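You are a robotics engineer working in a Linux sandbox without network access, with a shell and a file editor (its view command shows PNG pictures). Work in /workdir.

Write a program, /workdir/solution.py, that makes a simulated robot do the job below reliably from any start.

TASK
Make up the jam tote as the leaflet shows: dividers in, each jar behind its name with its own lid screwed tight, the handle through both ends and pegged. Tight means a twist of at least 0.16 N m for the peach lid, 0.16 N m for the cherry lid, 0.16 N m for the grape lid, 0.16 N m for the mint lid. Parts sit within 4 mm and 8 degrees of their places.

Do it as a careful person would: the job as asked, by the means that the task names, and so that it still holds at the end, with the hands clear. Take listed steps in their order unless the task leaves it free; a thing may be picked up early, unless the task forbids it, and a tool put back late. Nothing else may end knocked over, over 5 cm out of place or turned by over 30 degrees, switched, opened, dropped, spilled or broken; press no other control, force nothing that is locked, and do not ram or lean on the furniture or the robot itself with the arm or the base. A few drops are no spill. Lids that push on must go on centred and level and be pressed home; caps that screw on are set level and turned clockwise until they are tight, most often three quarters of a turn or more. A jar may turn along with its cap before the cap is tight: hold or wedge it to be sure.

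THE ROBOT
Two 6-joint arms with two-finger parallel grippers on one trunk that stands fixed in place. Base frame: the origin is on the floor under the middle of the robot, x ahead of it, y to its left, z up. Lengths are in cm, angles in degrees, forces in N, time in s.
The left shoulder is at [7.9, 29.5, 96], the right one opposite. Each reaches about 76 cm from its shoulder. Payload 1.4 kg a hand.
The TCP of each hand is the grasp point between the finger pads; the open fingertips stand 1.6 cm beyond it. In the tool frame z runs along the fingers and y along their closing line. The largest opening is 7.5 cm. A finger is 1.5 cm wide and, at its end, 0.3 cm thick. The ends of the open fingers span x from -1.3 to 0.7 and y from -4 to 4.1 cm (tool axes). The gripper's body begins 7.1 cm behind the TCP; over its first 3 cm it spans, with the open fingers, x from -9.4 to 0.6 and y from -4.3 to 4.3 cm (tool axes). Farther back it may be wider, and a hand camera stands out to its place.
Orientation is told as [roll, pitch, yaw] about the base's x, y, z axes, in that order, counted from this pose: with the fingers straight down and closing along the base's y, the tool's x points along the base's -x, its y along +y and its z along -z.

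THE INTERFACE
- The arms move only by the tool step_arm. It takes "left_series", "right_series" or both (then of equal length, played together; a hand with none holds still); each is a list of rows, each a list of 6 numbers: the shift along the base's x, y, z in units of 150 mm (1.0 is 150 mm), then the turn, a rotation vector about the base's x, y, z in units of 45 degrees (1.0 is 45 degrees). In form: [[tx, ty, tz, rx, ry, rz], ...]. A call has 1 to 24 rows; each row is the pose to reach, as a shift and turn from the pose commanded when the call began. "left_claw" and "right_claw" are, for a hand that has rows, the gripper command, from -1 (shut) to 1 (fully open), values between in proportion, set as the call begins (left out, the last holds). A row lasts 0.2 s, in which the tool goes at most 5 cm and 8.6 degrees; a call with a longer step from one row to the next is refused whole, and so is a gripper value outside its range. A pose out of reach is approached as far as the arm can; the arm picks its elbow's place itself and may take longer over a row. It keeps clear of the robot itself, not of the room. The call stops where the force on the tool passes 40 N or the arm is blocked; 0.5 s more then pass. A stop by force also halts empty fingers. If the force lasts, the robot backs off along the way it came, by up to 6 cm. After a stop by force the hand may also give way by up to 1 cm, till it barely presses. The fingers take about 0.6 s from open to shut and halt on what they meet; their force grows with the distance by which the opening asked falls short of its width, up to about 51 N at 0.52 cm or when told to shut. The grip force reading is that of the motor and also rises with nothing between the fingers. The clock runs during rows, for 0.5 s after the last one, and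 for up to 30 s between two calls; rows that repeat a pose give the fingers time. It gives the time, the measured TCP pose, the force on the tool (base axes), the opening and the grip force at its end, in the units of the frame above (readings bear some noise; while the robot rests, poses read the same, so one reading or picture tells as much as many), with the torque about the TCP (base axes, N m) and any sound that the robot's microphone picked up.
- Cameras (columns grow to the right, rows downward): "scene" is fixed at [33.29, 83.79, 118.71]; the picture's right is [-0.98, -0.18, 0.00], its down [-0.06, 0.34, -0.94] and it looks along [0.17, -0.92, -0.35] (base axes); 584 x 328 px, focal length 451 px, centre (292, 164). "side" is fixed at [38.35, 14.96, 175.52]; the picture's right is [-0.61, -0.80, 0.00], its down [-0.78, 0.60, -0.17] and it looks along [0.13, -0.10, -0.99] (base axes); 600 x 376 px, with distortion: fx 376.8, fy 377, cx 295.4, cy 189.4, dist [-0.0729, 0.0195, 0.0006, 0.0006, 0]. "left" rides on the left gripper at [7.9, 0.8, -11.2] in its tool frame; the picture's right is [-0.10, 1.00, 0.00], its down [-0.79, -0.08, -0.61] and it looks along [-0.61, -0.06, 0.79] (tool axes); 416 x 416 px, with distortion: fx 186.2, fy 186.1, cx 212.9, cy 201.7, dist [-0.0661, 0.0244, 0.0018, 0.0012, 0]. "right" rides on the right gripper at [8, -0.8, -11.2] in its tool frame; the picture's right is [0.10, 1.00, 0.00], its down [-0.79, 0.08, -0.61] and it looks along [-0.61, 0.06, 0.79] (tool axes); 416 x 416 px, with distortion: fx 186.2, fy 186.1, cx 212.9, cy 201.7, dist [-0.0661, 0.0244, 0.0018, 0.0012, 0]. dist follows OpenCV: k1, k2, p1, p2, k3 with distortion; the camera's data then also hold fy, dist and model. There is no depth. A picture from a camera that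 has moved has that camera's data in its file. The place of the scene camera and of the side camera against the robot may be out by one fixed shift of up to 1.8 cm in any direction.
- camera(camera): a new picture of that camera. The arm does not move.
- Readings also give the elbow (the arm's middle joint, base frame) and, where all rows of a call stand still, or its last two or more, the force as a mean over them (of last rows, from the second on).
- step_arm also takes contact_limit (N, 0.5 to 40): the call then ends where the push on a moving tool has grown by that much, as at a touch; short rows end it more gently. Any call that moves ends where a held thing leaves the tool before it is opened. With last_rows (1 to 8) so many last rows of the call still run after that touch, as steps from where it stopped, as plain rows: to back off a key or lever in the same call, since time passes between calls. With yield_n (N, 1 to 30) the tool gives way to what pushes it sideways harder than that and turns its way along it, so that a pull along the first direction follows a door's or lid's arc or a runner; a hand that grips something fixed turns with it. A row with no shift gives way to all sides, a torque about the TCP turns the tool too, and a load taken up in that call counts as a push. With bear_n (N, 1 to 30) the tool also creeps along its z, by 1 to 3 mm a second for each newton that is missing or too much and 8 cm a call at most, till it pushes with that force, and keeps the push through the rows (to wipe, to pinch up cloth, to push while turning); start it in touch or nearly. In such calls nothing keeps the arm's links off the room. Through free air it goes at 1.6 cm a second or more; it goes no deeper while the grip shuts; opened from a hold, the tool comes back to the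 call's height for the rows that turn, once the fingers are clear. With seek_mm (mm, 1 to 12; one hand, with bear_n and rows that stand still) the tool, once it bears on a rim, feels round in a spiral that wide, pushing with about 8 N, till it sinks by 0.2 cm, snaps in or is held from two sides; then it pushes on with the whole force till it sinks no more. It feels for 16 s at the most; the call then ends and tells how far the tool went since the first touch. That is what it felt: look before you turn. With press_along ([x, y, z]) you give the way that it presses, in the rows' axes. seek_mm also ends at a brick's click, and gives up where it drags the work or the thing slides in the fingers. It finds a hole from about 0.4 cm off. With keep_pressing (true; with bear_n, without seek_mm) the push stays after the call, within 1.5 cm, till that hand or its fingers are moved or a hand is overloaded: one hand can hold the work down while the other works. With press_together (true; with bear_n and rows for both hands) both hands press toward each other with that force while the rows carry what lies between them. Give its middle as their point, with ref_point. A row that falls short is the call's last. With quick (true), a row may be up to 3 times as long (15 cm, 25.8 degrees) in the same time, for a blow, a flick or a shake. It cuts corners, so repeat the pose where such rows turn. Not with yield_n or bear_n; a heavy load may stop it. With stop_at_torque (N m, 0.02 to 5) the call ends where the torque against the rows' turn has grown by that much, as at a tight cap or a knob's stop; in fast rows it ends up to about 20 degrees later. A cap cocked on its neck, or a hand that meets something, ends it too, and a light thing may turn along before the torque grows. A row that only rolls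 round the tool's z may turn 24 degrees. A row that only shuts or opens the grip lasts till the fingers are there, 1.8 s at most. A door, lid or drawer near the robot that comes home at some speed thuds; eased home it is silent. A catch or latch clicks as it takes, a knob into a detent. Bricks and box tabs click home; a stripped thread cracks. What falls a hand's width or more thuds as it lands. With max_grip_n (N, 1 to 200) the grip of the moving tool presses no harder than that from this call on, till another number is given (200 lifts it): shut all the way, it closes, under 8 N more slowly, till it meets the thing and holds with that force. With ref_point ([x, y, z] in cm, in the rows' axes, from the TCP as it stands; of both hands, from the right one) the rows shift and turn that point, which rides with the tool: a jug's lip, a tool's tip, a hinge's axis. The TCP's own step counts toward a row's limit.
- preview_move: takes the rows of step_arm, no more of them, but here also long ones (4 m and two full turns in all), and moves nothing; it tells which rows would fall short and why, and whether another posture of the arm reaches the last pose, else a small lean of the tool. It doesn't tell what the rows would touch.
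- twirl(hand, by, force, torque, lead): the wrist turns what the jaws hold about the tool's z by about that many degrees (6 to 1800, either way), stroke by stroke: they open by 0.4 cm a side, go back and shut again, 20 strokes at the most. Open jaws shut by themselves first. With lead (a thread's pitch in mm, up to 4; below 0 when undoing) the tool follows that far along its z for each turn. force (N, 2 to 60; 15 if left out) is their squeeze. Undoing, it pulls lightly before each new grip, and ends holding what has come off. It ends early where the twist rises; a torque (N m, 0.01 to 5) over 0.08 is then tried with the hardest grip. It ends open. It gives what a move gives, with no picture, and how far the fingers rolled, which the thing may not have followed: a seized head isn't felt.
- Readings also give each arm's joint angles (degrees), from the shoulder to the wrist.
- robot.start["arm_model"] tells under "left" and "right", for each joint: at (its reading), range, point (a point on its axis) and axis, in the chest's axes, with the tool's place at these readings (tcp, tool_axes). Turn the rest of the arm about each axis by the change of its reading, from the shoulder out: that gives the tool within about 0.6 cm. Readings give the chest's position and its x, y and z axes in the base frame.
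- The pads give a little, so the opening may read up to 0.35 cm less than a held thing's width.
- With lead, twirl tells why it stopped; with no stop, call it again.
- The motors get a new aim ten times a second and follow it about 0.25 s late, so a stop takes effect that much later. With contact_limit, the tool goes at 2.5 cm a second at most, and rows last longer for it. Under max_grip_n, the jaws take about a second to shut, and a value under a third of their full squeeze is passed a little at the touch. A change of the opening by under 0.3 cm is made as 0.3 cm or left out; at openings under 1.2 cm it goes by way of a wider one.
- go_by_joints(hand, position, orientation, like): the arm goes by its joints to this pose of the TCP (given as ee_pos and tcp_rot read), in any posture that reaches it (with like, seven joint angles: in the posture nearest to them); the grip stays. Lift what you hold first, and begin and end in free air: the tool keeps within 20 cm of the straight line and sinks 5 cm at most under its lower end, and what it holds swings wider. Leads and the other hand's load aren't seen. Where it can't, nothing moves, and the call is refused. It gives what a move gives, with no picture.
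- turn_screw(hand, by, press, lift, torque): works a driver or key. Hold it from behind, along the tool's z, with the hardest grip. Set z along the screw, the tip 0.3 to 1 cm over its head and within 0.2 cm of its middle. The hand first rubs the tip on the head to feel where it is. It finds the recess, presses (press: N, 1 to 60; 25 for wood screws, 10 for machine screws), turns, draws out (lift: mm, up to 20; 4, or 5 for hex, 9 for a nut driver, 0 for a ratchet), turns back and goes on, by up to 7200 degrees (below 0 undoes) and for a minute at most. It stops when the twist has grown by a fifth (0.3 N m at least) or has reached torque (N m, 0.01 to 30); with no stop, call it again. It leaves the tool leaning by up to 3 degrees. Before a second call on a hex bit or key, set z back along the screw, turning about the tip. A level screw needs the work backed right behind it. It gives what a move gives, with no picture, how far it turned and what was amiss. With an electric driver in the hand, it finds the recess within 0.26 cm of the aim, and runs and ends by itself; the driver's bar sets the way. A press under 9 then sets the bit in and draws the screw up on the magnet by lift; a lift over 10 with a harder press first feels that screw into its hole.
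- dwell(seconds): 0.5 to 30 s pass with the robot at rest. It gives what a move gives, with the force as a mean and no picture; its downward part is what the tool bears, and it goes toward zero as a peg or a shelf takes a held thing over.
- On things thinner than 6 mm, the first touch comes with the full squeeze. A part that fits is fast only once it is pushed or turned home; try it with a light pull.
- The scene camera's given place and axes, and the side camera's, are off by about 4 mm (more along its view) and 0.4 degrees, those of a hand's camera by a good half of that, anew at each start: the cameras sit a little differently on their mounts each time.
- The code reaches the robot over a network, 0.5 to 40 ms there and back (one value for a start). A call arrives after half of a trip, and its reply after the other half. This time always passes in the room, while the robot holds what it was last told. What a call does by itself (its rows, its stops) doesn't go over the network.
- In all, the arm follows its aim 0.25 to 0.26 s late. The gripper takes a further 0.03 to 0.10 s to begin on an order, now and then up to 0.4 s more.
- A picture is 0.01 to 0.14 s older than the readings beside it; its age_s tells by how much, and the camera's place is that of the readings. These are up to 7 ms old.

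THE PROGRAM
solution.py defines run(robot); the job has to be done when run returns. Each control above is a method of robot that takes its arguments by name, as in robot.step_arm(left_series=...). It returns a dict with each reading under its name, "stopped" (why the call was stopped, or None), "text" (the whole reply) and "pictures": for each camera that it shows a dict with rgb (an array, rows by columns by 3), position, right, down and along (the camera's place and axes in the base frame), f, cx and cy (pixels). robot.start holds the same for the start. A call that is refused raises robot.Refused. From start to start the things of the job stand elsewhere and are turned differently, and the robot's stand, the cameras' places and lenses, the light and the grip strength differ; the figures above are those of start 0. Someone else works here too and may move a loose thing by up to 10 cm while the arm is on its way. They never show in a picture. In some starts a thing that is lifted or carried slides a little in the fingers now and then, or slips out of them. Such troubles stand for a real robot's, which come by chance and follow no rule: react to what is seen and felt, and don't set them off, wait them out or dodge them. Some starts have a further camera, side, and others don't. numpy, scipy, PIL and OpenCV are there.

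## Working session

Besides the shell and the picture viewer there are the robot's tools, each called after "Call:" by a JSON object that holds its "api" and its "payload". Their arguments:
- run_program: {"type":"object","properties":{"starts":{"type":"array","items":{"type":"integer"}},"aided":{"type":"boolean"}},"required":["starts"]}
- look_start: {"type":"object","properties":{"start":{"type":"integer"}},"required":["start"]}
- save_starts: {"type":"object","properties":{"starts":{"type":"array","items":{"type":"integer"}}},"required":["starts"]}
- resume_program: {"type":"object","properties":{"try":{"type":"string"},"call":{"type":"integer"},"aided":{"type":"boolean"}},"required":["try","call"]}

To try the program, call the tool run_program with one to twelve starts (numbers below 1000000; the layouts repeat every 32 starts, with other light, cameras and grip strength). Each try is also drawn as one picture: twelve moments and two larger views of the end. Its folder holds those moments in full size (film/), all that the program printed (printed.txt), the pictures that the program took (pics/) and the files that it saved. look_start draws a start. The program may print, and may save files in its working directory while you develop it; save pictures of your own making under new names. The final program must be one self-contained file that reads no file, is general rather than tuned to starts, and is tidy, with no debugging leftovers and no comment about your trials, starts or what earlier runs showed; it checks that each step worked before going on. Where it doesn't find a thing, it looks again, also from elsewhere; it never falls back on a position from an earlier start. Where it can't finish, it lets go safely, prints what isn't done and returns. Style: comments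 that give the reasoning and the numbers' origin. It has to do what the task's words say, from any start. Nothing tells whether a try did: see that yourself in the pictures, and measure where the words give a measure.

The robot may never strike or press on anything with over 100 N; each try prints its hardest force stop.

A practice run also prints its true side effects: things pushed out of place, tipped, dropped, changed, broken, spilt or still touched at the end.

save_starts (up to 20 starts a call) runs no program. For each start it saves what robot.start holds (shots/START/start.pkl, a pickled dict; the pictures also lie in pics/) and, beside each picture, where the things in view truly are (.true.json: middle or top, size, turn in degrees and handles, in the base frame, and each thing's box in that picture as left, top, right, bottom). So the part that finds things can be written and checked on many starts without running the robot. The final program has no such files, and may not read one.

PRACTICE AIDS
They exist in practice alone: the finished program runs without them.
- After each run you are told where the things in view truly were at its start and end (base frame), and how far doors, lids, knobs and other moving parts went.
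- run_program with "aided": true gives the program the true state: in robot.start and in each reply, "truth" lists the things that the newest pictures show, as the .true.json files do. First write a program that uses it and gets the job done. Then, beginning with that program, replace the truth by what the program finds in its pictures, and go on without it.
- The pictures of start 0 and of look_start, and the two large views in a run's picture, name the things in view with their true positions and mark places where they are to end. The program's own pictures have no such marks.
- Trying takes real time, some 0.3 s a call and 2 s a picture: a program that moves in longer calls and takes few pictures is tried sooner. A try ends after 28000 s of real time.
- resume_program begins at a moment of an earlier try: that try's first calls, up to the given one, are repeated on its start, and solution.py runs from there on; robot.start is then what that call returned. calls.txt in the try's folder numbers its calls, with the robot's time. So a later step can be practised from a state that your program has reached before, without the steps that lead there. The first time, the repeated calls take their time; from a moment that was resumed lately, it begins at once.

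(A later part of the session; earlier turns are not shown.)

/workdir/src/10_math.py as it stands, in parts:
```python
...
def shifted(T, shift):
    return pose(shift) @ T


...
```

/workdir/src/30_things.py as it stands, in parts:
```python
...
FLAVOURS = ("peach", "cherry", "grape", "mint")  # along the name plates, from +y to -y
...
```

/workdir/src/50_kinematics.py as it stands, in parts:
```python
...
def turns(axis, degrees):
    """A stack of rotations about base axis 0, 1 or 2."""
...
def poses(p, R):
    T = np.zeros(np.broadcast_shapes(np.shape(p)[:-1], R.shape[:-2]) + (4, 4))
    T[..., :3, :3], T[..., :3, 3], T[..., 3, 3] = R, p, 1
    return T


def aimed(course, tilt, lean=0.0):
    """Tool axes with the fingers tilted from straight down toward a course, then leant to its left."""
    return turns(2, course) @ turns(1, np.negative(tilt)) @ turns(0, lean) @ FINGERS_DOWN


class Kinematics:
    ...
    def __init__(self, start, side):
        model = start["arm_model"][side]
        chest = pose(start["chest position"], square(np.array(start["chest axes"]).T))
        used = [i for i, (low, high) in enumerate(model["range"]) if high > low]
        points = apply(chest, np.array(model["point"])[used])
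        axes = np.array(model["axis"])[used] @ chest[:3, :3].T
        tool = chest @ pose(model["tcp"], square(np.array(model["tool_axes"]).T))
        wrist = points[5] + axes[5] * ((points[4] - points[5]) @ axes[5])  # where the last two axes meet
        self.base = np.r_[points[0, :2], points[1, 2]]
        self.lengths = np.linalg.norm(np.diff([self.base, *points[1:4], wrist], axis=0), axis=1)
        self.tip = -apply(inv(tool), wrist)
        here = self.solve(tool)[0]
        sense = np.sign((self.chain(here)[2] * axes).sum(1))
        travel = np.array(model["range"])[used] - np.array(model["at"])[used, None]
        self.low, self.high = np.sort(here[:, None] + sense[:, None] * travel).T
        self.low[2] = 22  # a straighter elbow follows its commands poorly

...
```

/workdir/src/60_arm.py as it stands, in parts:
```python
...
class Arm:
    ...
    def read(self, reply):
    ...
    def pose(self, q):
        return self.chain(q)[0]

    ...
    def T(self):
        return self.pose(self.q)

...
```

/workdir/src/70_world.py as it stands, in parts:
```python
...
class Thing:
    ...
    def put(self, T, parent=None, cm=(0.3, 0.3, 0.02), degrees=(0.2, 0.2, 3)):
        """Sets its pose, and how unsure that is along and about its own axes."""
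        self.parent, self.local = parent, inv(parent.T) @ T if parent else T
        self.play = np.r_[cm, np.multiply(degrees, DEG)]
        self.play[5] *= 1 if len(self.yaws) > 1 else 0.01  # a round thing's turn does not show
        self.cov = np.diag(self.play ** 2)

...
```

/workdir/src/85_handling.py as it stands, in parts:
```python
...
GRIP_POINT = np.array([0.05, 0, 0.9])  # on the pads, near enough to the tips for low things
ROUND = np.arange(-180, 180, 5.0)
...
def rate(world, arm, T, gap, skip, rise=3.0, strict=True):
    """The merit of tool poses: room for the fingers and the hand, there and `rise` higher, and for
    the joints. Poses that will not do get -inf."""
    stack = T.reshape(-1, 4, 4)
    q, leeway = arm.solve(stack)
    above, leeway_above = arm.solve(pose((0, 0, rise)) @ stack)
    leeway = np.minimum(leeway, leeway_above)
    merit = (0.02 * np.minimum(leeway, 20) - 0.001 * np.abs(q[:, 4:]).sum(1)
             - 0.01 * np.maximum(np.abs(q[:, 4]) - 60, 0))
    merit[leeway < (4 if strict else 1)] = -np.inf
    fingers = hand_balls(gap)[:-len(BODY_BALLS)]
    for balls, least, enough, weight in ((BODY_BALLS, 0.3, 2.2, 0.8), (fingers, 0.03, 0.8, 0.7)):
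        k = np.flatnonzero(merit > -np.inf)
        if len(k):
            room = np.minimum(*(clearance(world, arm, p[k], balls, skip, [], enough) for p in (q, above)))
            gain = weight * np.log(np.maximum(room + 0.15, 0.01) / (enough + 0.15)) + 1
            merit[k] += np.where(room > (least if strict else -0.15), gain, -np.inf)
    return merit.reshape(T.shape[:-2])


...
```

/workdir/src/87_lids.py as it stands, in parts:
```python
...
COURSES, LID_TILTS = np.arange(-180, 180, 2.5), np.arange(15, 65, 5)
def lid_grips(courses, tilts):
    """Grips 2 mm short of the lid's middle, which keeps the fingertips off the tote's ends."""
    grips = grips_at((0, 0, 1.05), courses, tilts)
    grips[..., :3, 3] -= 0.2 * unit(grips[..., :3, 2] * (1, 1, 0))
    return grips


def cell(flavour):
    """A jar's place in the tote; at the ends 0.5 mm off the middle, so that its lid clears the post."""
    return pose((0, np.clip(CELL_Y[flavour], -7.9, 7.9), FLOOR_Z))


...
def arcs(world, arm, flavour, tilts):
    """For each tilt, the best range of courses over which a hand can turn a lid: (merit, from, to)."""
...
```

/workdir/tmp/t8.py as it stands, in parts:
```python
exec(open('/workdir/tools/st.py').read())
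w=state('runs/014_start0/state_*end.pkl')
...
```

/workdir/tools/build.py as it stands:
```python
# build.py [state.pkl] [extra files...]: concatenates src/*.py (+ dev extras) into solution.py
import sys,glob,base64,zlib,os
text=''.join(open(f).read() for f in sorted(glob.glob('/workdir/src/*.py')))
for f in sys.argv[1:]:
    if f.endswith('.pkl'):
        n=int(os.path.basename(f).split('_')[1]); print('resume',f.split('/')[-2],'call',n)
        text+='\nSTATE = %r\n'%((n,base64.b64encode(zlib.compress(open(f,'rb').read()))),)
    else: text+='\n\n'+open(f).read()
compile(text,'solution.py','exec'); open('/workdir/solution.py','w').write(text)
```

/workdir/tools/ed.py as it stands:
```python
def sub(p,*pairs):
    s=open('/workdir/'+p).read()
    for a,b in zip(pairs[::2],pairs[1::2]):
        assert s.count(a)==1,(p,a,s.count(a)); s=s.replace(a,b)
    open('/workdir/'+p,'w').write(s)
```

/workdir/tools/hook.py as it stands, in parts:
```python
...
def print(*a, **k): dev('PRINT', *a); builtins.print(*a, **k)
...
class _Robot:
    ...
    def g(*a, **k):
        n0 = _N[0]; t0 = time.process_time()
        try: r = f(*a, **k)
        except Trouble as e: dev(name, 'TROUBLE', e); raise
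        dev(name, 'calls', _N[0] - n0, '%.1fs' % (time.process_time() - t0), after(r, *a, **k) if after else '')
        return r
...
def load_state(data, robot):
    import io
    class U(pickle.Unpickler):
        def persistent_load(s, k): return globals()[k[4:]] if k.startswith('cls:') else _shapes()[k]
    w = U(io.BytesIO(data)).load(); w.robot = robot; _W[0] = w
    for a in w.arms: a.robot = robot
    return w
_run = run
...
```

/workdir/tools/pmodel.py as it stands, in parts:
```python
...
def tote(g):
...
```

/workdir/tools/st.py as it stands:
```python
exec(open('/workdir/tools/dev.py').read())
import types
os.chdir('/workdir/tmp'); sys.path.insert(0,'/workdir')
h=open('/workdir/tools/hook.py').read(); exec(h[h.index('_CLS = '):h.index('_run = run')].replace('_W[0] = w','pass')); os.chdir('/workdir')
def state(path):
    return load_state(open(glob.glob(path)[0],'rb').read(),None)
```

```bash
cd /workdir && cat > tmp/t9.py <<'EOF'
exec(open('/workdir/tools/st.py').read())
w=state('runs/015_start0/state_0238_jar.pkl')
B=w.left.base.copy()
for f in FLAVOURS: w.jars[f].put(w.tote.T@cell(f),w.tote)
for a in w.arms: a.kin.low[2]=28; print(a.kin.low.round(),a.kin.high.round(),a.kin.lengths, a.kin.tip, a.kin.base)
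for y0 in (6,1,-4,-9):
    for a in w.arms: a.base=shifted(B,(0,6-y0,0))
    print('y0',y0)
    for f in ('peach','mint'):
        for a in w.arms:
            r=arcs(w,a,f,LID_TILTS)
            print('  ',f,a.side,' '.join('%d:%g..%g(%.1f)'%(t,x[1],x[2],x[0]) for t,x in zip(LID_TILTS,r) if x[0]>-9))
    old={f:w.lids[f].local for f in FLAVOURS}
    for f in FLAVOURS: w.lids[f].put(w.jars[f].T@pose((0,0,4.3)))
    for f in ('cherry','grape'):
        for a in w.arms:
            r=arcs(w,a,f,LID_TILTS)
            print('  ',f,a.side,' '.join('%d:%g..%g(%.1f)'%(t,x[1],x[2],x[0]) for t,x in zip(LID_TILTS,r) if x[0]>-9))
    for f in FLAVOURS: w.lids[f].put(old[f])
    for f in FLAVOURS:
        for a in w.arms:
            m=rate(w,a,w.lids[f].T@lid_grips(ROUND,LID_TILTS),6.4,[w.lids[f]]).max(1)
            print('   pick',old[f][:2,3].round(),a.side,[int(t) for t,x in zip(LID_TILTS,m) if x>-9])
EOF
OMP_NUM_THREADS=1 python3 tmp/t9.py 2>&1 | cut -c1-220
```

```text
[-173. -178.   28.  -74.  -88. -118.] [148.  28. 161. 102.  88. 118.] [ 2.   26.4  25.23  7.4 ] [ 4.4   0.   16.62] [ 6.01 30.   96.  ]
[-148. -178.   28.  -74.  -88. -118.] [173.  28. 161. 102.  88. 118.] [ 2.   26.4  25.22  7.4 ] [ 4.4  -0.   16.63] [  5.99 -30.    96.  ]
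y0 6
   peach left 20:-67.5..-77.5(1.5) 40:-80..-92.5(1.9) 45:-72.5..-92.5(2.2) 50:-72.5..-92.5(2.2) 55:-75..-92.5(2.3) 60:-75..-92.5(2.4)
   peach right 45:57.5..47.5(1.8) 50:72.5..50(2.7) 55:70..55(2.1)
   mint left 35:-60..-70(1.9) 40:-52.5..-77.5(2.8) 45:-50..-77.5(2.9) 50:-50..-75(2.9) 55:-50..-72.5(2.7) 60:-50..-70(2.5)
   mint right 40:92.5..80(1.9) 45:95..70(2.4) 50:97.5..72.5(2.5) 55:97.5..75(2.6) 60:97.5..75(2.7)
   cherry left 20:-30..-55(2.7) 25:-37.5..-77.5(3.4) 30:-37.5..-85(3.5) 35:-35..-90(3.4) 40:45..32.5(2.1) 45:47.5..40(1.6) 50:47.5..40(1.6)
   cherry right 40:70..32.5(3.2) 45:72.5..42.5(3.2) 50:75..42.5(3.2) 55:75..55(2.5) 60:72.5..57.5(2.1)
   grape left 25:-30..-55(2.8) 30:-35..-70(3.3) 35:-35..-72.5(3.3) 40:-32.5..-75(3.3) 45:-42.5..-75(3.2) 50:-42.5..-75(3.2) 55:-42.5..-72.5(3.1) 60:-52.5..-72.5(2.5)
   grape right 30:57.5..32.5(2.6) 35:75..32.5(3.1)
   pick [ -3. -17.] left [40, 45, 50]
   pick [ -3. -17.] right [15, 20, 25, 30, 35, 40, 45, 50]
   pick [  5. -22.] left []
   pick [  5. -22.] right [20, 25, 30, 35, 40, 45, 50]
   pick [-10. -16.] left [25, 30, 35, 40, 45, 50, 55, 60]
   pick [-10. -16.] right [15, 20, 25, 30, 35, 40, 45, 50, 55, 60]
   pick [-11. -23.] left [35, 40, 45, 50, 55, 60]
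   pick [-11. -23.] right [15, 20, 25, 30, 35, 40, 45, 50, 55, 60]
y0 1
   peach left 40:-80..-92.5(1.9) 45:-72.5..-92.5(2.2) 50:-72.5..-92.5(2.2) 55:-75..-95(2.4) 60:-75..-95(2.5)
   peach right 40:67.5..52.5(2.3) 45:75..47.5(2.9) 50:75..47.5(2.8) 55:70..55(2.1)
   mint left 40:-52.5..-67.5(2.3) 45:-50..-75(2.9) 50:-50..-75(2.8) 55:-50..-72.5(2.7) 60:-50..-70(2.5)
   mint right 40:97.5..80(2.2) 45:97.5..72.5(2.5) 50:97.5..72.5(2.5) 55:97.5..75(2.6) 60:97.5..75(2.7)
   cherry left 25:-32.5..-57.5(2.7) 30:-37.5..-75(3.3) 35:-35..-82.5(3.3)
   cherry right 30:55..32.5(2.7) 35:72.5..32.5(3.3) 40:75..32.5(3.3) 45:75..40(3.2) 50:75..42.5(3.1) 55:75..55(2.5) 60:72.5..57.5(2.1)
   grape left 30:-32.5..-52.5(2.5) 35:-35..-70(3.3) 40:-32.5..-75(3.3) 45:-42.5..-75(3.2) 50:-42.5..-75(3.2) 55:-42.5..-72.5(3.1) 60:-52.5..-72.5(2.5)
   grape right 25:65..30(3.1) 30:80..35(3.4) 35:87.5..35(3.4) 40:92.5..82.5(1.8)
   pick [ -3. -17.] left [50]
   pick [ -3. -17.] right [15, 20, 25, 30, 35, 40, 45, 50]
   pick [  5. -22.] left []
   pick [  5. -22.] right [20, 25, 30, 35, 40, 45, 50]
   pick [-10. -16.] left [35, 40, 45, 50, 55, 60]
   pick [-10. -16.] right [15, 20, 25, 30, 35, 40, 45, 50, 55, 60]
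   pick [-11. -23.] left [45, 50, 55, 60]
   pick [-11. -23.] right [15, 20, 25, 30, 35, 40, 45, 50, 55, 60]
y0 -4
   peach left 40:-80..-87.5(1.4) 45:-72.5..-90(2.1) 50:-72.5..-92.5(2.2) 55:-75..-95(2.4) 60:-75..-95(2.5)
   peach right 35:72.5..57.5(2.3) 40:75..52.5(2.8) 45:75..50(2.9) 50:75..47.5(2.8) 55:70..55(2.1)
   mint left 45:-50..-60(1.9) 50:-50..-72.5(2.8) 55:-50..-72.5(2.7) 60:-50..-70(2.5)
   mint right 15:77.5..62.5(1.9) 20:92.5..67.5(2.5) 40:100..80(2.2) 45:100..72.5(2.6) 50:97.5..72.5(2.5) 55:97.5..75(2.6) 60:97.5..75(2.7)
   cherry left 30:-35..-52.5(2.3) 35:-35..-72.5(3.1)
   cherry right 25:62.5..30(3.0) 30:70..32.5(3.3) 35:72.5..32.5(3.3) 40:75..32.5(3.4) 45:75..40(3.2) 50:75..40(3.1) 55:75..55(2.5) 60:72.5..57.5(2.1)
   grape left 40:-32.5..-67.5(3.1) 45:-40..-75(3.2) 50:-42.5..-75(3.2) 55:-42.5..-72.5(3.1) 60:-52.5..-72.5(2.5)
   grape right 20:70..30(3.3) 25:85..37.5(3.6) 30:90..37.5(3.6) 35:95..35(3.5) 40:-32.5..-45(2.1) 45:-40..-47.5(1.6) 50:-40..-47.5(1.6)
   pick [ -3. -17.] left []
   pick [ -3. -17.] right [15, 20, 25, 30, 35, 40, 45, 50]
   pick [  5. -22.] left []
   pick [  5. -22.] right [20, 25, 30, 35, 40, 45, 50]
   pick [-10. -16.] left [40, 45, 50, 55, 60]
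   pick [-10. -16.] right [15, 20, 25, 30, 35, 40, 45, 50, 55, 60]
   pick [-11. -23.] left [60]
   pick [-11. -23.] right [15, 20, 25, 30, 35, 40, 45, 50, 55, 60]
y0 -9
   peach left 45:-72.5..-85(1.7) 50:-72.5..-90(2.1) 55:-75..-92.5(2.3) 60:-75..-95(2.5)
   peach right 30:77.5..65(2.2) 35:80..57.5(2.6) 40:77.5..52.5(2.8) 45:75..50(2.9) 50:75..47.5(2.8) 55:70..55(2.1)
   mint left 55:-50..-62.5(2.1) 60:-50..-67.5(2.4)
   mint right 15:110..65(3.2) 20:105..67.5(2.9) 30:-65..-72.5(1.6) 35:-60..-72.5(2.2) 40:-52.5..-70(2.5) 45:-50..-70(2.6) 50:-50..-67.5(2.5) 55:-50..-67.5(2.5) 60:95..75(2.5)
   cherry left 35:-35..-42.5(1.3)
   cherry right 20:67.5..30(3.2) 25:72.5..30(3.3) 30:70..35(3.3) 35:72.5..32.5(3.3) 40:75..32.5(3.4) 45:75..40(3.2) 50:75..40(3.1) 55:75..55(2.5) 60:72.5..57.5(2.1)
   grape left 45:-40..-60(2.6) 50:-42.5..-72.5(3.1) 55:-42.5..-72.5(3.0) 60:-52.5..-72.5(2.5)
   grape right 15:75..32.5(3.4) 20:90..40(3.8) 25:95..37.5(3.8) 30:97.5..37.5(3.7) 35:97.5..35(3.5) 40:-32.5..-57.5(2.8) 45:-40..-57.5(2.5) 50:-40..-57.5(2.4) 55:-42.5..-57.5(2.3)
   pick [ -3. -17.] left []
   pick [ -3. -17.] right [15, 20, 25, 30, 35, 40, 45, 50]
   pick [  5. -22.] left []
   pick [  5. -22.] right [20, 25, 30, 35, 40, 45, 50]
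   pick [-10. -16.] left [50, 55, 60]
   pick [-10. -16.] right [15, 20, 25, 30, 35, 40, 45, 50, 55, 60]
   pick [-11. -23.] left []
   pick [-11. -23.] right [15, 20, 25, 30, 35, 40, 45, 50, 55, 60]
```

```bash
cd /workdir && cat > tmp/t9.py <<'EOF'
exec(open('/workdir/tools/st.py').read())
w=state('runs/015_start0/state_0238_jar.pkl')
B=w.left.base.copy()
for f in FLAVOURS: w.jars[f].put(w.tote.T@cell(f),w.tote); w.lids[f].put(w.jars[f].T@pose((0,0,4.3)))
for a in w.arms: a.kin.low[2]=26
print(w.bar.T[:3,3])
S=[-12.6,-10,-7,-4,0,4,7,10,12.6]
def G(s,c,t,l):
    R=turns(1,-l)@aimed(c,t); return poses(np.array([0,s,0.1])-R@GRIP_POINT,R)
for y0 in (6,1,-4,-9):
  for a in w.arms: a.base=shifted(B,(0,6-y0,0))
  print('y0',y0)
  for a in w.arms:
    for c in (90,-90):
      out=[]
      for s in S:
        best=None
        for l in range(0,60,5):
            tl=np.arange(-80,81,5.)
            m=rate(w,a,w.bar.T@np.array([G(s,c,t,l) for t in tl]),3,[w.bar])
            if m.max()>-9: best=(l,tl[m>-9].min(),tl[m>-9].max()); break
        out.append('%g:%s'%(s,'-' if best is None else 'L%d[%d,%d]'%best))
      print('  ',a.side,c,*out)
EOF
OMP_NUM_THREADS=1 python3 tmp/t9.py 2>&1 | cut -c1-220
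```

```text
[11.53 -4.    1.8 ]
y0 6
   left 90 -12.6:- -10:- -7:- -4:- 0:L35[-20,-20] 4:L35[-10,-5] 7:- 10:L30[-30,5] 12.6:L30[-30,0]
   left -90 -12.6:- -10:- -7:- -4:L35[50,50] 0:L35[30,50] 4:L30[35,40] 7:L30[25,35] 10:L30[20,50] 12.6:L30[10,20]
   right 90 -12.6:- -10:L25[35,40] -7:L25[50,50] -4:L30[35,35] 0:L30[50,50] 4:- 7:- 10:- 12.6:-
   right -90 -12.6:L25[-25,-5] -10:L25[-30,-15] -7:- -4:L30[-30,-15] 0:L35[-30,-25] 4:- 7:- 10:- 12.6:-
y0 1
   left 90 -12.6:- -10:- -7:- -4:- 0:- 4:- 7:- 10:L30[-25,-15] 12.6:L30[-30,-5]
   left -90 -12.6:- -10:- -7:- -4:- 0:- 4:L35[35,35] 7:L35[25,30] 10:L30[45,50] 12.6:L35[10,10]
   right 90 -12.6:L25[15,20] -10:L25[20,40] -7:L25[30,50] -4:L25[35,45] 0:L25[50,50] 4:L35[30,35] 7:L35[40,45] 10:- 12.6:-
   right -90 -12.6:L25[-25,5] -10:L25[-30,0] -7:- -4:L25[-25,-25] 0:L30[-35,-15] 4:L35[-10,-10] 7:- 10:- 12.6:-
y0 -4
   left 90 -12.6:- -10:- -7:- -4:- 0:- 4:- 7:- 10:L35[-30,-15] 12.6:L35[-30,-15]
   left -90 -12.6:- -10:- -7:- -4:- 0:- 4:- 7:- 10:- 12.6:-
   right 90 -12.6:L25[5,20] -10:L25[10,40] -7:L25[15,50] -4:L25[25,45] 0:L25[35,50] 4:L25[45,50] 7:L30[35,45] 10:- 12.6:L35[45,50]
   right -90 -12.6:L25[-25,20] -10:L25[-30,15] -7:L30[20,20] -4:L25[-30,0] 0:L25[-30,-15] 4:L30[-35,-10] 7:L30[-35,-20] 10:- 12.6:-
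y0 -9
   left 90 -12.6:- -10:- -7:- -4:- 0:- 4:- 7:- 10:L40[-25,-25] 12.6:L40[-25,-20]
   left -90 -12.6:- -10:- -7:- -4:- 0:- 4:- 7:- 10:- 12.6:-
   right 90 -12.6:L25[-5,20] -10:L25[10,40] -7:L25[5,50] -4:L25[10,45] 0:L25[20,50] 4:L25[30,50] 7:L25[40,45] 10:L30[30,35] 12.6:L30[45,50]
   right -90 -12.6:L25[-20,30] -10:L25[-25,25] -7:L25[10,20] -4:L25[-30,10] 0:L25[-30,0] 4:L25[-30,-15] 7:L30[-35,0] 10:- 12.6:L30[-30,-25]
```

```bash
cd /workdir
cat > tmp/e1.py <<'EOF'
exec(open('/workdir/tools/ed.py').read())
sub('src/50_kinematics.py','self.low[2] = 22','self.low[2] = 26')
sub('src/85_handling.py','''    merit = (0.02 * np.minimum(leeway, 20) - 0.001''','''    merit = (0.5 * np.log(np.clip(leeway, 1, 25) / 25) + 0.4 - 0.001''','''(4 if strict else 1)''','''(5 if strict else 1)''')
sub('tools/hook.py','''    for a in w.arms: a.robot = robot
    return w''','''    for a in w.arms: a.robot = robot; a.kin.low[2] = 26
    return w''')
EOF
python3 tmp/e1.py; python3 tools/build.py runs/015_start0/state_0238_jar.pkl tools/hook.py
```

```text
resume 015_start0 call 238
```

Call:
{"api": "resume_program", "payload": {"try": "015_start0", "call": 238, "aided": true}}

```text
start 0: the program ran to its end; ended at 768 s after 198 calls; force stops 0; side effects: none; picture: runs/023_start0/film.png
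truly, at the start (base frame, cm): divider middle [45.5, 13.5, 76.4], turned -90.0 degrees; divider middle [45.5, 8.5, 76.4], turned -90.0 degrees; peach jam jar middle [61.0, 28.5, 77.4], turned -90.0 degrees; cherry jam jar middle [45.0, 28.5, 77.4], turned -90.0 degrees; grape jam jar middle [53.0, 23.0, 77.4], turned -90.0 degrees; mint jam jar middle [67.5, 22.5, 77.4], turned -90.0 degrees; handle bar middle [67.5, 2.0, 76.6], turned -90.0 degrees; handle peg middle [45.5, 2.2, 76.6], turned -90.0 degrees; handle peg middle [45.5, -2.2, 76.6], turned -90.0 degrees; peach lid middle [53.0, -11.0, 75.4], turned -90.0 degrees; cherry lid middle [61.0, -16.5, 75.4], turned -90.0 degrees; grape lid middle [46.4, -9.5, 75.4], turned -173.0 degrees; mint lid middle [45.5, -16.8, 75.4], turned -90.0 degrees; wooden tote middle [56.0, 6.0, 81.1], turned -90.0 degrees; prep board middle [56.0, 6.0, 75.4], turned -90.0 degrees; orange t-shirt middle [61.1, 49.3, 77.2], its own corners (two of the hem, then the upper outer ends) [[61.6, 41.4, 74.1], [60.7, 48.6, 74.1], [70.9, 54.2, 74.1], [53.4, 43.8, 74.1]], the middle of its top edge [63.3, 57.7, 74.5], 21% lying open
truly, at the end (base frame, cm): divider middle [56.0, 13.0, 77.0], turned -93.0 degrees; divider middle [55.5, 2.4, 77.0], turned -93.0 degrees; peach jam jar middle [55.9, 15.9, 78.0], turned -156.0 degrees; cherry jam jar middle [55.8, 10.1, 78.0], turned -144.0 degrees; grape jam jar middle [55.5, 5.2, 78.0], turned -126.0 degrees; mint jam jar middle [55.1, -0.2, 78.0], turned -137.0 degrees; handle bar middle [67.5, 2.0, 76.6], turned -90.0 degrees; handle peg middle [45.5, 2.2, 76.6], turned -90.0 degrees; handle peg middle [45.5, -2.2, 76.6], turned -90.0 degrees; peach lid middle [55.9, 15.9, 80.3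], turned -47.0 degrees; cherry lid middle [61.0, -16.5, 75.4], turned -90.0 degrees; grape lid middle [46.4, -9.5, 75.4], turned -173.0 degrees; mint lid middle [45.5, -16.8, 75.4], turned -90.0 degrees; wooden tote middle [55.7, 7.7, 81.1], turned -93.0 degrees; prep board middle [56.0, 6.0, 75.4], turned -90.0 degrees; jam tote leaflet middle [87.5, 0.1, 87.3], turned -99.0 degrees
~^^^
  File "solution.py", line 1882, in work
    screw_lid(world, flavour)
    ~~~~~~~~~^^^^^^^^^^^^^^^^
  File "solution.py", line 1829, in screw_lid
    straddle(world, arm, flavour, start, tilt)
    ~~~~~~~~^^^^^^^^^^^^^^^^^^^^^^^^^^^^^^^^^^
  File "solution.py", line 1806, in straddle
    raise Trouble(f"the fingers missed the {lid.name}")
<run_path>.Trouble: the fingers missed the peach lid
```

```bash
cd /workdir; grep -v '^\[[0-9]*\] look' runs/023_start0/dev.txt | grep -v 'settle.*True' | cut -c1-170 | head -130
```

```text
[240] travel calls 1 0.0s right at [ -5.28 -17.4    5.24] course 10 tilt 45 q [ 25. -58. 103.  -2.   8.  15.] err [-0.16  0.01 -0.03]
[247] pick calls 9 0.8s right peach lid gap 4.39
[248] travel calls 1 0.1s left at [-26.11  25.5   26.2 ] course -8 tilt 15 q [   4. -100.   92.   84.    6.   15.] err [-0.18 -0.11 -0.26]
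[249] travel calls 1 1.1s right at [-2.19  4.67 11.55] course 62 tilt 45 q [ 37. -35.  44.  35. -20. -15.] err [-0.05  0.02 -0.05]
[251] travel calls 2 0.1s left at [-4.99 17.35  7.7 ] course 68 tilt 15 q [  0. -51.  76.  52.  10. -66.] err [-0.   -0.05 -0.06]
[271] settle calls 10 0.3s (False, array([ 0.3 ,  0.23,  0.78,  1.  , -0.78,  2.07]))
[283] settle calls 10 0.4s (False, array([ 0.02, -0.22, -0.  ,  0.43, -0.05,  0.87]))
[284] set_in calls 31 2.8s 
[289] STATE lid
[297] stroke peach right 50 72.5 47.5 made 25 total 42 felt 0.09 26 lid z 4.62 [-0.29  0.08]
[297] REL 4.0 -60.0 [55.3, 14.4, 78.0] [55.3, 14.4, 80.6] 0 ([55.6, 6.3, 81.1], -89.0)
[303] settle calls 3 0.1s (False, array([ 0.57,  0.49,  1.24,  0.87, -1.54,  0.2 ]))
[306] stroke peach right 50 72.5 47.5 made 24 total 66 felt 0.53 26 lid z 4.60 [-0.16  0.07]
[306] REL -17.0 -64.0 [55.3, 14.2, 78.0] [55.3, 14.2, 80.6] 0 ([55.6, 6.3, 81.1], -89.0)
[308] travel calls 1 0.0s left at [-26.11  25.5   26.2 ] course -8 tilt 15 q [   4. -100.   92.   83.    6.   15.] err [-0.11 -0.11 -0.09]
[310] travel calls 2 0.2s right at [-1.83  4.51 10.35] course 72 tilt 50 q [ 34. -34.  46.  30. -31. -23.] err [-0.2   0.31 -0.04]
[316] settle calls 3 0.1s (False, array([ 0.22,  0.12,  0.93,  0.34, -0.54, -0.18]))
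[319] stroke peach right 50 72.5 47.5 made 25 total 91 felt 0.03 26 lid z 4.60 [ 0.17 -0.04]
[319] REL -23.0 -81.0 [55.4, 14.1, 78.0] [55.4, 14.1, 80.6] 0 ([55.0, 6.1, 81.1], -91.0)
[322] travel calls 2 0.3s right at [-1.38  5.7  15.86] course 72 tilt 50 q [ 35. -33.  32.  43. -30. -22.] err [-0.23  0.21  0.05]
[328] settle calls 3 0.1s (False, array([ 0.37,  0.36,  0.76,  1.02, -1.48, -0.21]))
[331] stroke peach right 50 72.5 47.5 made 25 total 116 felt 0.05 26 lid z 4.55 [-0.   -0.08]
[331] REL -42.0 -88.0 [55.1, 14.0, 78.0] [55.1, 14.0, 80.6] 0 ([55.0, 6.1, 81.1], -91.0)
[334] travel calls 2 0.2s right at [-1.12  5.61 15.82] course 72 tilt 50 q [ 34. -32.  30.  44. -31. -22.] err [-0.25 -0.01 -0.4 ]
[343] stroke peach right 50 72.5 47.5 made 25 total 141 felt 0.07 26 lid z 4.54 [-0.22 -0.18]
[343] REL -60.0 -95.0 [54.9, 13.9, 78.0] [54.9, 13.9, 80.5] 0 ([55.0, 6.1, 81.1], -91.0)
[351] stroke peach right 50 72.5 47.5 made 25 total 167 felt 0.08 26 lid z 4.52 [-0.16 -0.23]
[351] REL -80.0 -100.0 [55.0, 13.8, 78.0] [55.0, 13.8, 80.5] 0 ([55.0, 6.1, 81.1], -91.0)
[357] stroke peach right 50 72.5 47.5 made 25 total 192 felt 0.08 26 lid z 4.50 [-0.1  -0.26]
[357] REL -103.0 -102.0 [55.0, 13.7, 78.0] [55.0, 13.7, 80.5] 0 ([55.0, 6.1, 81.1], -91.0)
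[363] stroke peach right 50 72.5 47.5 made 25 total 217 felt 0.08 26 lid z 4.49 [-0.14 -0.31]
[363] REL -127.0 -104.0 [55.0, 13.7, 78.0] [55.0, 13.7, 80.5] 0 ([55.0, 6.1, 81.1], -91.0)
[369] stroke peach right 50 72.5 47.5 made 25 total 242 felt 0.03 26 lid z 4.48 [-0.15 -0.34]
[369] REL -151.0 -104.0 [55.0, 13.7, 78.0] [55.0, 13.7, 80.4] 0 ([55.0, 6.1, 81.1], -91.0)
[375] stroke peach right 50 72.5 47.5 made 25 total 267 felt 0.06 26 lid z 4.45 [-0.17 -0.34]
[375] REL -175.0 -105.0 [54.9, 13.7, 78.0] [54.9, 13.7, 80.4] 0 ([55.0, 6.1, 81.1], -91.0)
[381] stroke peach right 50 72.5 47.5 made 25 total 292 felt 0.02 26 lid z 4.43 [-0.19 -0.35]
[381] REL 162.0 -107.0 [54.9, 13.8, 78.0] [54.9, 13.8, 80.4] 0 ([55.0, 6.1, 81.1], -91.0)
[386] STOPPED stopped in row 14 (right hand): the arm was blocked; the commanded pose is now the measured one
[386] stroke peach right 50 72.5 47.5 made 23 total 315 felt 0.00 26 lid z 4.41 [-0.19 -0.35]
[386] REL 138.0 -108.0 [55.0, 13.8, 78.0] [55.0, 13.8, 80.3] 0 ([55.0, 6.1, 81.1], -91.0)
[389] travel calls 2 0.2s right at [-2.22  3.98 12.65] course 72 tilt 50 q [ 34. -36.  46.  35. -30. -24.] err [0.47 0.08 1.28]
[396] STOPPED stopped in row 14 (right hand): the arm was blocked; the commanded pose is now the measured one
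[396] stroke peach right 50 72.5 47.5 made 23 total 339 felt 0.00 26 lid z 4.38 [-0.23 -0.38]
[396] REL 119.0 -113.0 [54.9, 13.8, 78.0] [54.9, 13.8, 80.3] 0 ([54.9, 6.1, 81.1], -91.0)
[399] travel calls 2 0.2s right at [-2.32  3.94 10.12] course 72 tilt 50 q [ 35. -34.  49.  31. -30. -24.] err [0.55 0.03 1.41]
[405] STOPPED stopped in row 15 (right hand): the arm was blocked; the commanded pose is now the measured one
[405] stroke peach right 50 72.5 47.5 made 24 total 362 felt 0.00 26 lid z 4.38 [-0.24 -0.35]
[405] REL 114.0 -132.0 [54.8, 13.7, 78.0] [54.8, 13.7, 80.3] 0 ([54.9, 6.1, 81.1], -91.0)
[408] travel calls 2 0.2s right at [-2.41  3.96 10.11] course 72 tilt 50 q [ 35. -34.  49.  30. -30. -24.] err [0.57 0.03 1.48]
[414] STOPPED stopped in row 14 (right hand): the arm was blocked; the commanded pose is now the measured one
[414] stroke peach right 50 72.5 47.5 made 24 total 386 felt 0.00 26 lid z 4.36 [-0.23 -0.34]
[414] REL 114.0 -148.0 [54.8, 13.7, 78.0] [54.8, 13.7, 80.3] 0 ([54.9, 6.1, 81.1], -91.0)
[417] travel calls 2 0.3s right at [-2.41  3.96 10.1 ] course 72 tilt 50 q [ 35. -34.  49.  31. -30. -24.] err [ 0.46 -0.08  1.15]
[423] settle calls 3 0.1s (False, array([ 0.14,  0.1 ,  0.42,  1.19, -0.55,  0.06]))
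[425] STOPPED stopped in row 14 (right hand): the arm was blocked; the commanded pose is now the measured one
[425] stroke peach right 50 72.5 47.5 made 23 total 410 felt 0.00 26 lid z 4.36 [-0.24 -0.32]
[425] REL 109.0 -162.0 [54.7, 13.7, 78.0] [54.7, 13.7, 80.3] 0 ([54.8, 6.1, 81.1], -91.0)
[428] travel calls 2 0.3s right at [-2.47  3.94 10.1 ] course 72 tilt 50 q [ 35. -34.  52.  29. -30. -24.] err [0.88 0.24 2.23]
[434] settle calls 3 0.2s (False, array([-0.2 , -0.09,  0.18, -0.31,  1.84,  1.22]))
[436] Traceback (most recent call last):
  File "solution.py", line 1972, in run
    _N[0] = STATE[0]; r = _Robot(robot); w = load_state(zlib.decompress(base64.b64decode(STATE[1])), r); work(w)
                                                                                                         ~~~~^^^
  File "solution.py", line 1882, in work
    screw_lid(world, flavour)
    ~~~~~~~~~^^^^^^^^^^^^^^^^
  File "solution.py", line 1829, in screw_lid
    straddle(world, arm, flavour, start, tilt)
    ~~~~~~~~^^^^^^^^^^^^^^^^^^^^^^^^^^^^^^^^^^
  File "solution.py", line 1806, in straddle
    raise Trouble(f"the fingers missed the {lid.name}")
<run_path>.Trouble: the fingers missed the peach lid

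[436] STATE end
```

```bash
cd /workdir && awk -F'[][]' '($2>=254 && $2<=272) || ($2>=292 && $2<=304) || ($2>=384 && $2<=398) || $2>426' runs/023_start0/moves.txt | cut -c1-250 | sed 's/  */ /g'
```

```text
[254] r q [ 37.9 -24. 30.3 37.1 -19.6 -13.8] asked [ 1.17 11.15 -13.38 1.72 0.74 1.19] first [ 0.17 1.39 -1.49 0.03 0.11 0.17] miss [-0.1 0.09 -0.27 0.26 -0.09 -0.1 ] j - xyz miss [ 0.06 -0.07 0.03] F [-3.9 -4.1 0.1]
[257] r q [ 38.1 -23.5 29.8 36.2 -19.3 -13.5] asked [ 0. 0.52 0. -1.18 -0.35 0. ] first [ 0. -0.68 0. 0.82 1.65 0. ] miss [ 0.17 -0.09 -0.49 0.31 0.63 0.35] j 010110 xyz miss [0.06 0.1 0.32] F [-2.3 -2.8 1.7]
[258] r q [ 38.1 -23.4 30.2 35.2 -18.3 -12.6] asked [0. 0.3 0. 0. 0.26 0.82] first [ 0. -0.9 0. 0. 2.26 -1.18] miss [ 0.02 -0.14 0.35 -1.04 0.71 0.04] j 010011 xyz miss [0.33 0.04 0.13] F [-3. -4.6 0.8]
[259] r q [ 38.1 -23.3 30.1 36. -19.1 -13. ] asked [ 0. 0. 0. 0.81 -0.72 -0.37] first [ 0. 0. 0. -1.19 1.28 -2.37] miss [ 0.03 0.09 -0.12 -0. -0.04 -0.03] j 000111 xyz miss [-0.01 0.05 -0.02] F [-3.4 -2. -0.3]
[262] r q [ 38.1 -23.1 29.7 36.2 -19.2 -13.3] asked [ 0. 0. 0. 0.21 0. -0.35] first [ 0. 0. 0. 0.21 0. -0.35] miss [ 0.01 0.2 -0.38 0.04 -0.14 0.05] j 000101 xyz miss [0.03 0.1 0.03] F [-0.2 -0.1 0.6]
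[263] r q [ 38.2 -23.4 29.9 36.3 -19.3 -14. ] asked [ 0. -0.14 0. 0.43 0. -0.69] first [ 0. -1.34 0. 2.43 0. 1.31] miss [ 0.02 -0.19 0.22 -0.37 -0.14 -0.05] j 010101 xyz miss [0.02 0.09 0.14] F [-0.5 -1.4 1.2]
[264] r q [ 38.3 -23. 30.3 35.8 -18.9 -13.3] asked [0. 0. 0.19 0. 0.37 0.59] first [ 0. 0. -1.21 0. 2.37 -1.41] miss [ 0.12 0.39 0.18 -0.48 0.06 0.17] j 001011 xyz miss [-0.08 0.09 -0.44] F [-1. -0.9 0.4]
[265] r q [ 38.4 -23.5 31.9 35.2 -18.1 -13.2] asked [ 0. -0.49 0. 0.37 0.4 0. ] first [ 0. -1.69 0. 2.37 2.4 0. ] miss [ 0.14 0.06 1.61 -0.96 0.45 0.07] j 010110 xyz miss [-0.27 -0.2 -0.93] F [-4. -4. 0.3]
[266] r q [ 38.4 -23.5 31.5 35.7 -17.4 -12.5] asked [ 0. -0.78 0. -0.41 0.31 0.94] first [ 0. -1.98 0. 1.59 2.31 -1.06] miss [-0.06 0.69 -0.33 0.87 0.31 -0.23] j 010111 xyz miss [-0.12 -0.34 -0.73] F [-0.7 -1.5 0.2]
[267] r q [ 38.4 -23.6 31.8 35.1 -17.4 -12.1] asked [ 0. -0.53 0. -0.58 -0.58 0. ] first [ 0. -1.73 0. 1.42 1.42 0. ] miss [0.08 0.43 0.31 0.03 0.63 0.45] j 010110 xyz miss [-0.13 -0.2 -0.7 ] F [-0.2 0.6 -0.5]
[268] r q [ 38.4 -23.6 31.9 35. -17.7 -12.1] asked [ 0. -0.57 0. -0.3 -0.23 0. ] first [ 0. -1.77 0. 1.7 1.77 0. ] miss [-0.05 0.65 0.1 0.2 -0.08 -0.04] j 010110 xyz miss [-0.17 -0.2 -0.81] F [-2.9 -3.3 -0.5]
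[269] r q [ 38.5 -23.7 31.8 35.2 -17.7 -11.9] asked [ 0. -0.68 0. -0.31 0. 0.25] first [ 0. -1.88 0. 1.69 0. -1.75] miss [ 0.1 0.6 -0.1 0.47 -0.03 -0. ] j 010101 xyz miss [-0.27 -0.09 -0.69] F [-1.9 -1.6 -0.9]
[270] r q [ 38.5 -23.6 31.7 35.4 -17.4 -11.6] asked [ 0. -0.58 0. -0.35 0.35 0. ] first [ 0. -1.78 0. 1.65 2.35 0. ] miss [-0.01 0.64 -0.15 0.56 -0.02 0.24] j 010110 xyz miss [-0.22 -0.18 -0.71] F [-0.1 -1.4 -1.7]
[271] r q [ 38.5 -23.6 31.8 35.5 -17.5 -12. ] asked [ 0. -0.57 0. -0.42 0. -0.28] first [ 0. -1.77 0. 1.58 0. -2.28] miss [ 0.02 0.55 0.08 0.51 -0.04 -0.08] j 010101 xyz miss [-0.27 -0.2 -0.76] F [-2. -1.4 -1.1]
[292] r q [ 36.3 -24.1 36.8 30.9 -28.6 -21.2] asked [ 0. 0. 0.87 0. 0.29 -0.43] first [ 0. 0. -0.53 0. -1.71 -2.43] miss [-0. 0.54 0.18 1.16 0.26 -0.02] j 001011 xyz miss [-0.41 -0.43 -0.98] F [1.8 0.5 0.2]
[293] r q [ 36.2 -24.3 35.5 30.7 -28.8 -21.1] asked [ 0. 0. -1.45 0. -0.33 0. ] first [ 0. 0. -2.85 0. -2.33 0. ] miss [-0.12 -0.22 0.19 -0.2 0.09 0.11] j 001010 xyz miss [ 0.14 -0.09 0.16] F [0.4 1.5 0.3]
[294] r q [ 36.1 -24.3 35.9 30.1 -29.4 -21. ] asked [ 0. 0. 0.56 -0.72 -0.53 0. ] first [ 0. 0. -0.84 -2.72 -2.53 0. ] miss [-0.13 0.03 -0.21 0.18 -0.03 0.05] j 001110 xyz miss [ 0.1 -0.08 0.08] F [ 1.3 1.1 -0.2]
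[296] r q [ 40.4 -30.7 50. 17.4 -9. -1.3] asked [ 4.27 -6.03 12.94 -12.53 21.74 20.73] first [ 0. 0. 0. 0. -0. 0.] miss [ 0.08 -0.4 1.12 -0.19 -1.36 -1.05] j - xyz miss [-0.56 0.05 -0.25] F [2.9 2.1 7.3]
[297] r q [ 40.6 -31.2 50.5 16.9 -7.5 0.1] asked [-0.08 0.4 -1.12 0.19 1.36 1.05] first [-0.08 0.4 -1.12 0.19 1.36 1.05] miss [ 0.28 -0.89 1.64 -0.65 0.17 0.41] j 000000 xyz miss [-0.46 -0.01 0.01] F [-0.8 -1.3 -1.7]
[299] r q [ 36.2 -24.8 36.8 29.5 -29.2 -21. ] asked [ -4.42 6.77 -14.09 12.82 -21.8 -21.1 ] first [-0.34 0.77 -1.26 0.57 -2.02 -2.12] miss [-0.04 -0.38 0.4 -0.16 0.08 0.01] j - xyz miss [ 0.03 -0.06 0.18] F [-4.5 -2. -0.9]
[301] r q [ 36.1 -24.1 37. 28.6 -29.5 -21.5] asked [ 0. 0. 0.87 -1.48 0. 0. ] first [ 0. 0. 2.27 -3.48 0. 0. ] miss [-0.11 0.72 -0.68 0.59 -0.26 -0.41] j 001100 xyz miss [-0. -0.11 -0.45] F [-3.9 -2.1 0.3]
[302] r q [ 36.1 -24.2 36. 29.2 -29.4 -20.9] asked [ 0. 0. -1.03 0.99 0. 0.65] first [ 0. 0. 0.37 -1.01 0. 2.65] miss [ 0.02 -0.12 -0.01 -0.37 0.04 -0.04] j 001101 xyz miss [0.11 0.11 0.22] F [-2.8 -0.9 -0.2]
[303] r q [ 36.1 -23.9 37.4 29.8 -29.4 -20.9] asked [0. 0. 0.33 0. 0. 0. ] first [0. 0. 0.33 0. 0. 0. ] miss [-0.02 0.39 1.04 0.57 0. -0.02] j 001000 xyz miss [-0.56 -0.48 -1.22] F [-0.6 -0.2 -0.4]
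[386] r q [ 40.8 -32.7 55.1 13.9 -7.9 -2. ] asked [ 4.75 -4.78 10.44 -11.36 22.17 21. ] first [ 0. 0. 0. 0. -0. 0.] miss [ 0.1 -1.65 3.98 -1.96 -0.47 -1.67] j - xyz miss [-0.74 -0.51 -0.4 ] F [ 0.8 1.8 -0.4]
[388] r q [ 40.5 -43.1 61.3 21.9 -9.8 -3.2] asked [ -0.6 -12.35 8.55 3.84 -0.45 -0.4 ] first [-0.07 -1.55 1.29 0.27 -0.05 -0.04] miss [ 0.3 1.93 -1.83 2.71 -1.08 -0.69] j - xyz miss [-0.63 0.17 -1.38] F [1.7 2.8 0.1]
[389] r q [ 34.3 -35.7 46.2 34.5 -30.3 -24.1] asked [ -6.6 5.88 -13.77 10.29 -21.05 -19.68] first [-1.83 1.63 -3.82 2.86 -5.84 -5.46] miss [ 0.4 1.51 -1.26 2.32 0.47 -1.2 ] j - xyz miss [-0.47 -0.09 -1.27] F [-3.6 -2.9 -0.2]
[391] r q [ 36.2 -25.9 39.8 27.5 -29.7 -21.1] asked [ 1.66 9.22 -5.07 -7.4 0.9 2.77] first [ 0.2 0.97 -0.35 -1.01 0.1 0.34] miss [ 0.24 0.55 -1.34 0.38 -0.26 0.2 ] j - xyz miss [0.02 0.45 0.21] F [-1.6 -1.9 0.8]
[393] r q [ 36.2 -26. 40. 28.9 -29.6 -21.6] asked [-0.21 0. 0. 0.69 0. -0.28] first [-0.21 0. 0. 0.69 0. -0.28] miss [ 0.18 -0.01 0.12 0.71 0.12 -0.21] j 100101 xyz miss [-0.33 -0.05 -0.24] F [-3.9 -2.1 0.5]
[394] r q [ 35.9 -25.8 39.5 28.5 -30.5 -21.7] asked [-0.28 0. 0. -0.87 -0.53 0. ] first [-1.18 0. 0. 1.13 -2.53 0. ] miss [-0.05 0.19 -0.42 0.46 -0.36 -0.1 ] j 100110 xyz miss [-0.05 0.01 0. ] F [-2. -1.9 0.9]
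[396] r q [ 40.6 -32.3 54. 14.8 -8.9 -2.4] asked [ 4.64 -5.03 10.98 -11.9 21.93 21.16] first [ 0. 0. 0. 0. -0. 0.] miss [ 0.05 -1.54 3.61 -1.75 -0.7 -1.87] j - xyz miss [-0.67 -0.45 -0.32] F [-2.1 -1.3 -0.5]
[398] r q [ 39.6 -38. 52.1 27.1 -10.9 -3.8] asked [-1.38 -7.46 -0.21 7.78 -1.02 -0.94] first [-0.19 -1.15 0.21 0.95 -0.14 -0.13] miss [ 0.37 1.65 -1.13 2.73 -0.86 -0.39] j - xyz miss [-0.92 -0.02 -1.62] F [-0.9 0.6 -0.7]
[427] r q [ 39.9 -37.4 51.2 27.7 -10.2 -3.3] asked [-1.38 -7.46 -0.15 7.71 -1.01 -0.95] first [-0.19 -1.15 0.22 0.94 -0.14 -0.13] miss [ 0.39 1.83 -1.36 2.65 -0.95 -0.42] j - xyz miss [-0.88 0.07 -1.62] F [-0.8 0.9 -1.9]
[428] r q [ 34.7 -34.4 51.7 28.6 -30.1 -24.1] asked [ -5.73 1.15 0.45 -0.73 -20.5 -19.5 ] first [-1.59 0.32 0.12 -0.2 -5.69 -5.41] miss [ 0.57 1.81 0.01 1.57 0.61 -1.31] j - xyz miss [-0.87 -0.25 -2.23] F [-2.9 -1.8 0.3]
[430] r q [ 35.6 -28.2 43.7 27.2 -29.3 -20.6] asked [ 1.5 7.58 -9.71 -1.94 0.85 2.89] first [ 0.26 1.18 -1.43 -0.44 0.13 0.5 ] miss [-0.6 -1.29 1.72 0.59 -0.08 0.64] j - xyz miss [-0.16 -0.85 0.14] F [-4.6 -6.2 5.2]
[432] r q [ 35.8 -28.2 43.8 26.7 -28.6 -20. ] asked [ 0.71 0.57 0. -2.76 0.64 0.33] first [-0.19 -0.63 0. 0. -1.36 -1.67] miss [-0.54 -0.6 0.06 2.26 0.1 0.27] j 110111 xyz miss [-0.11 -0.82 0.09] F [-5.9 -6. 4. ]
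[433] r q [ 36.6 -27.9 44.2 23.1 -27.7 -20.9] asked [ 0.56 0.58 0. -2.32 0. -0.24] first [ 1.46 -0.62 0. -4.32 0. -2.24] miss [ 0.29 -0.32 0.44 -1.33 0.89 -0.7 ] j 110101 xyz miss [0.27 0.26 0.3 ] F [-3.1 -1.4 0.9]
[434] r q [ 36.6 -27.6 44.4 23. -27.5 -20.5] asked [0. 0. 0. 1.07 0.36 1.08] first [ 0. 0. 0. -0.93 -1.64 -0.92] miss [-0.05 0.35 0.16 -1.11 -0.15 -0.64] j 000111 xyz miss [ 0.22 0.09 -0.2 ] F [-3.3 -1.6 1. ]
```

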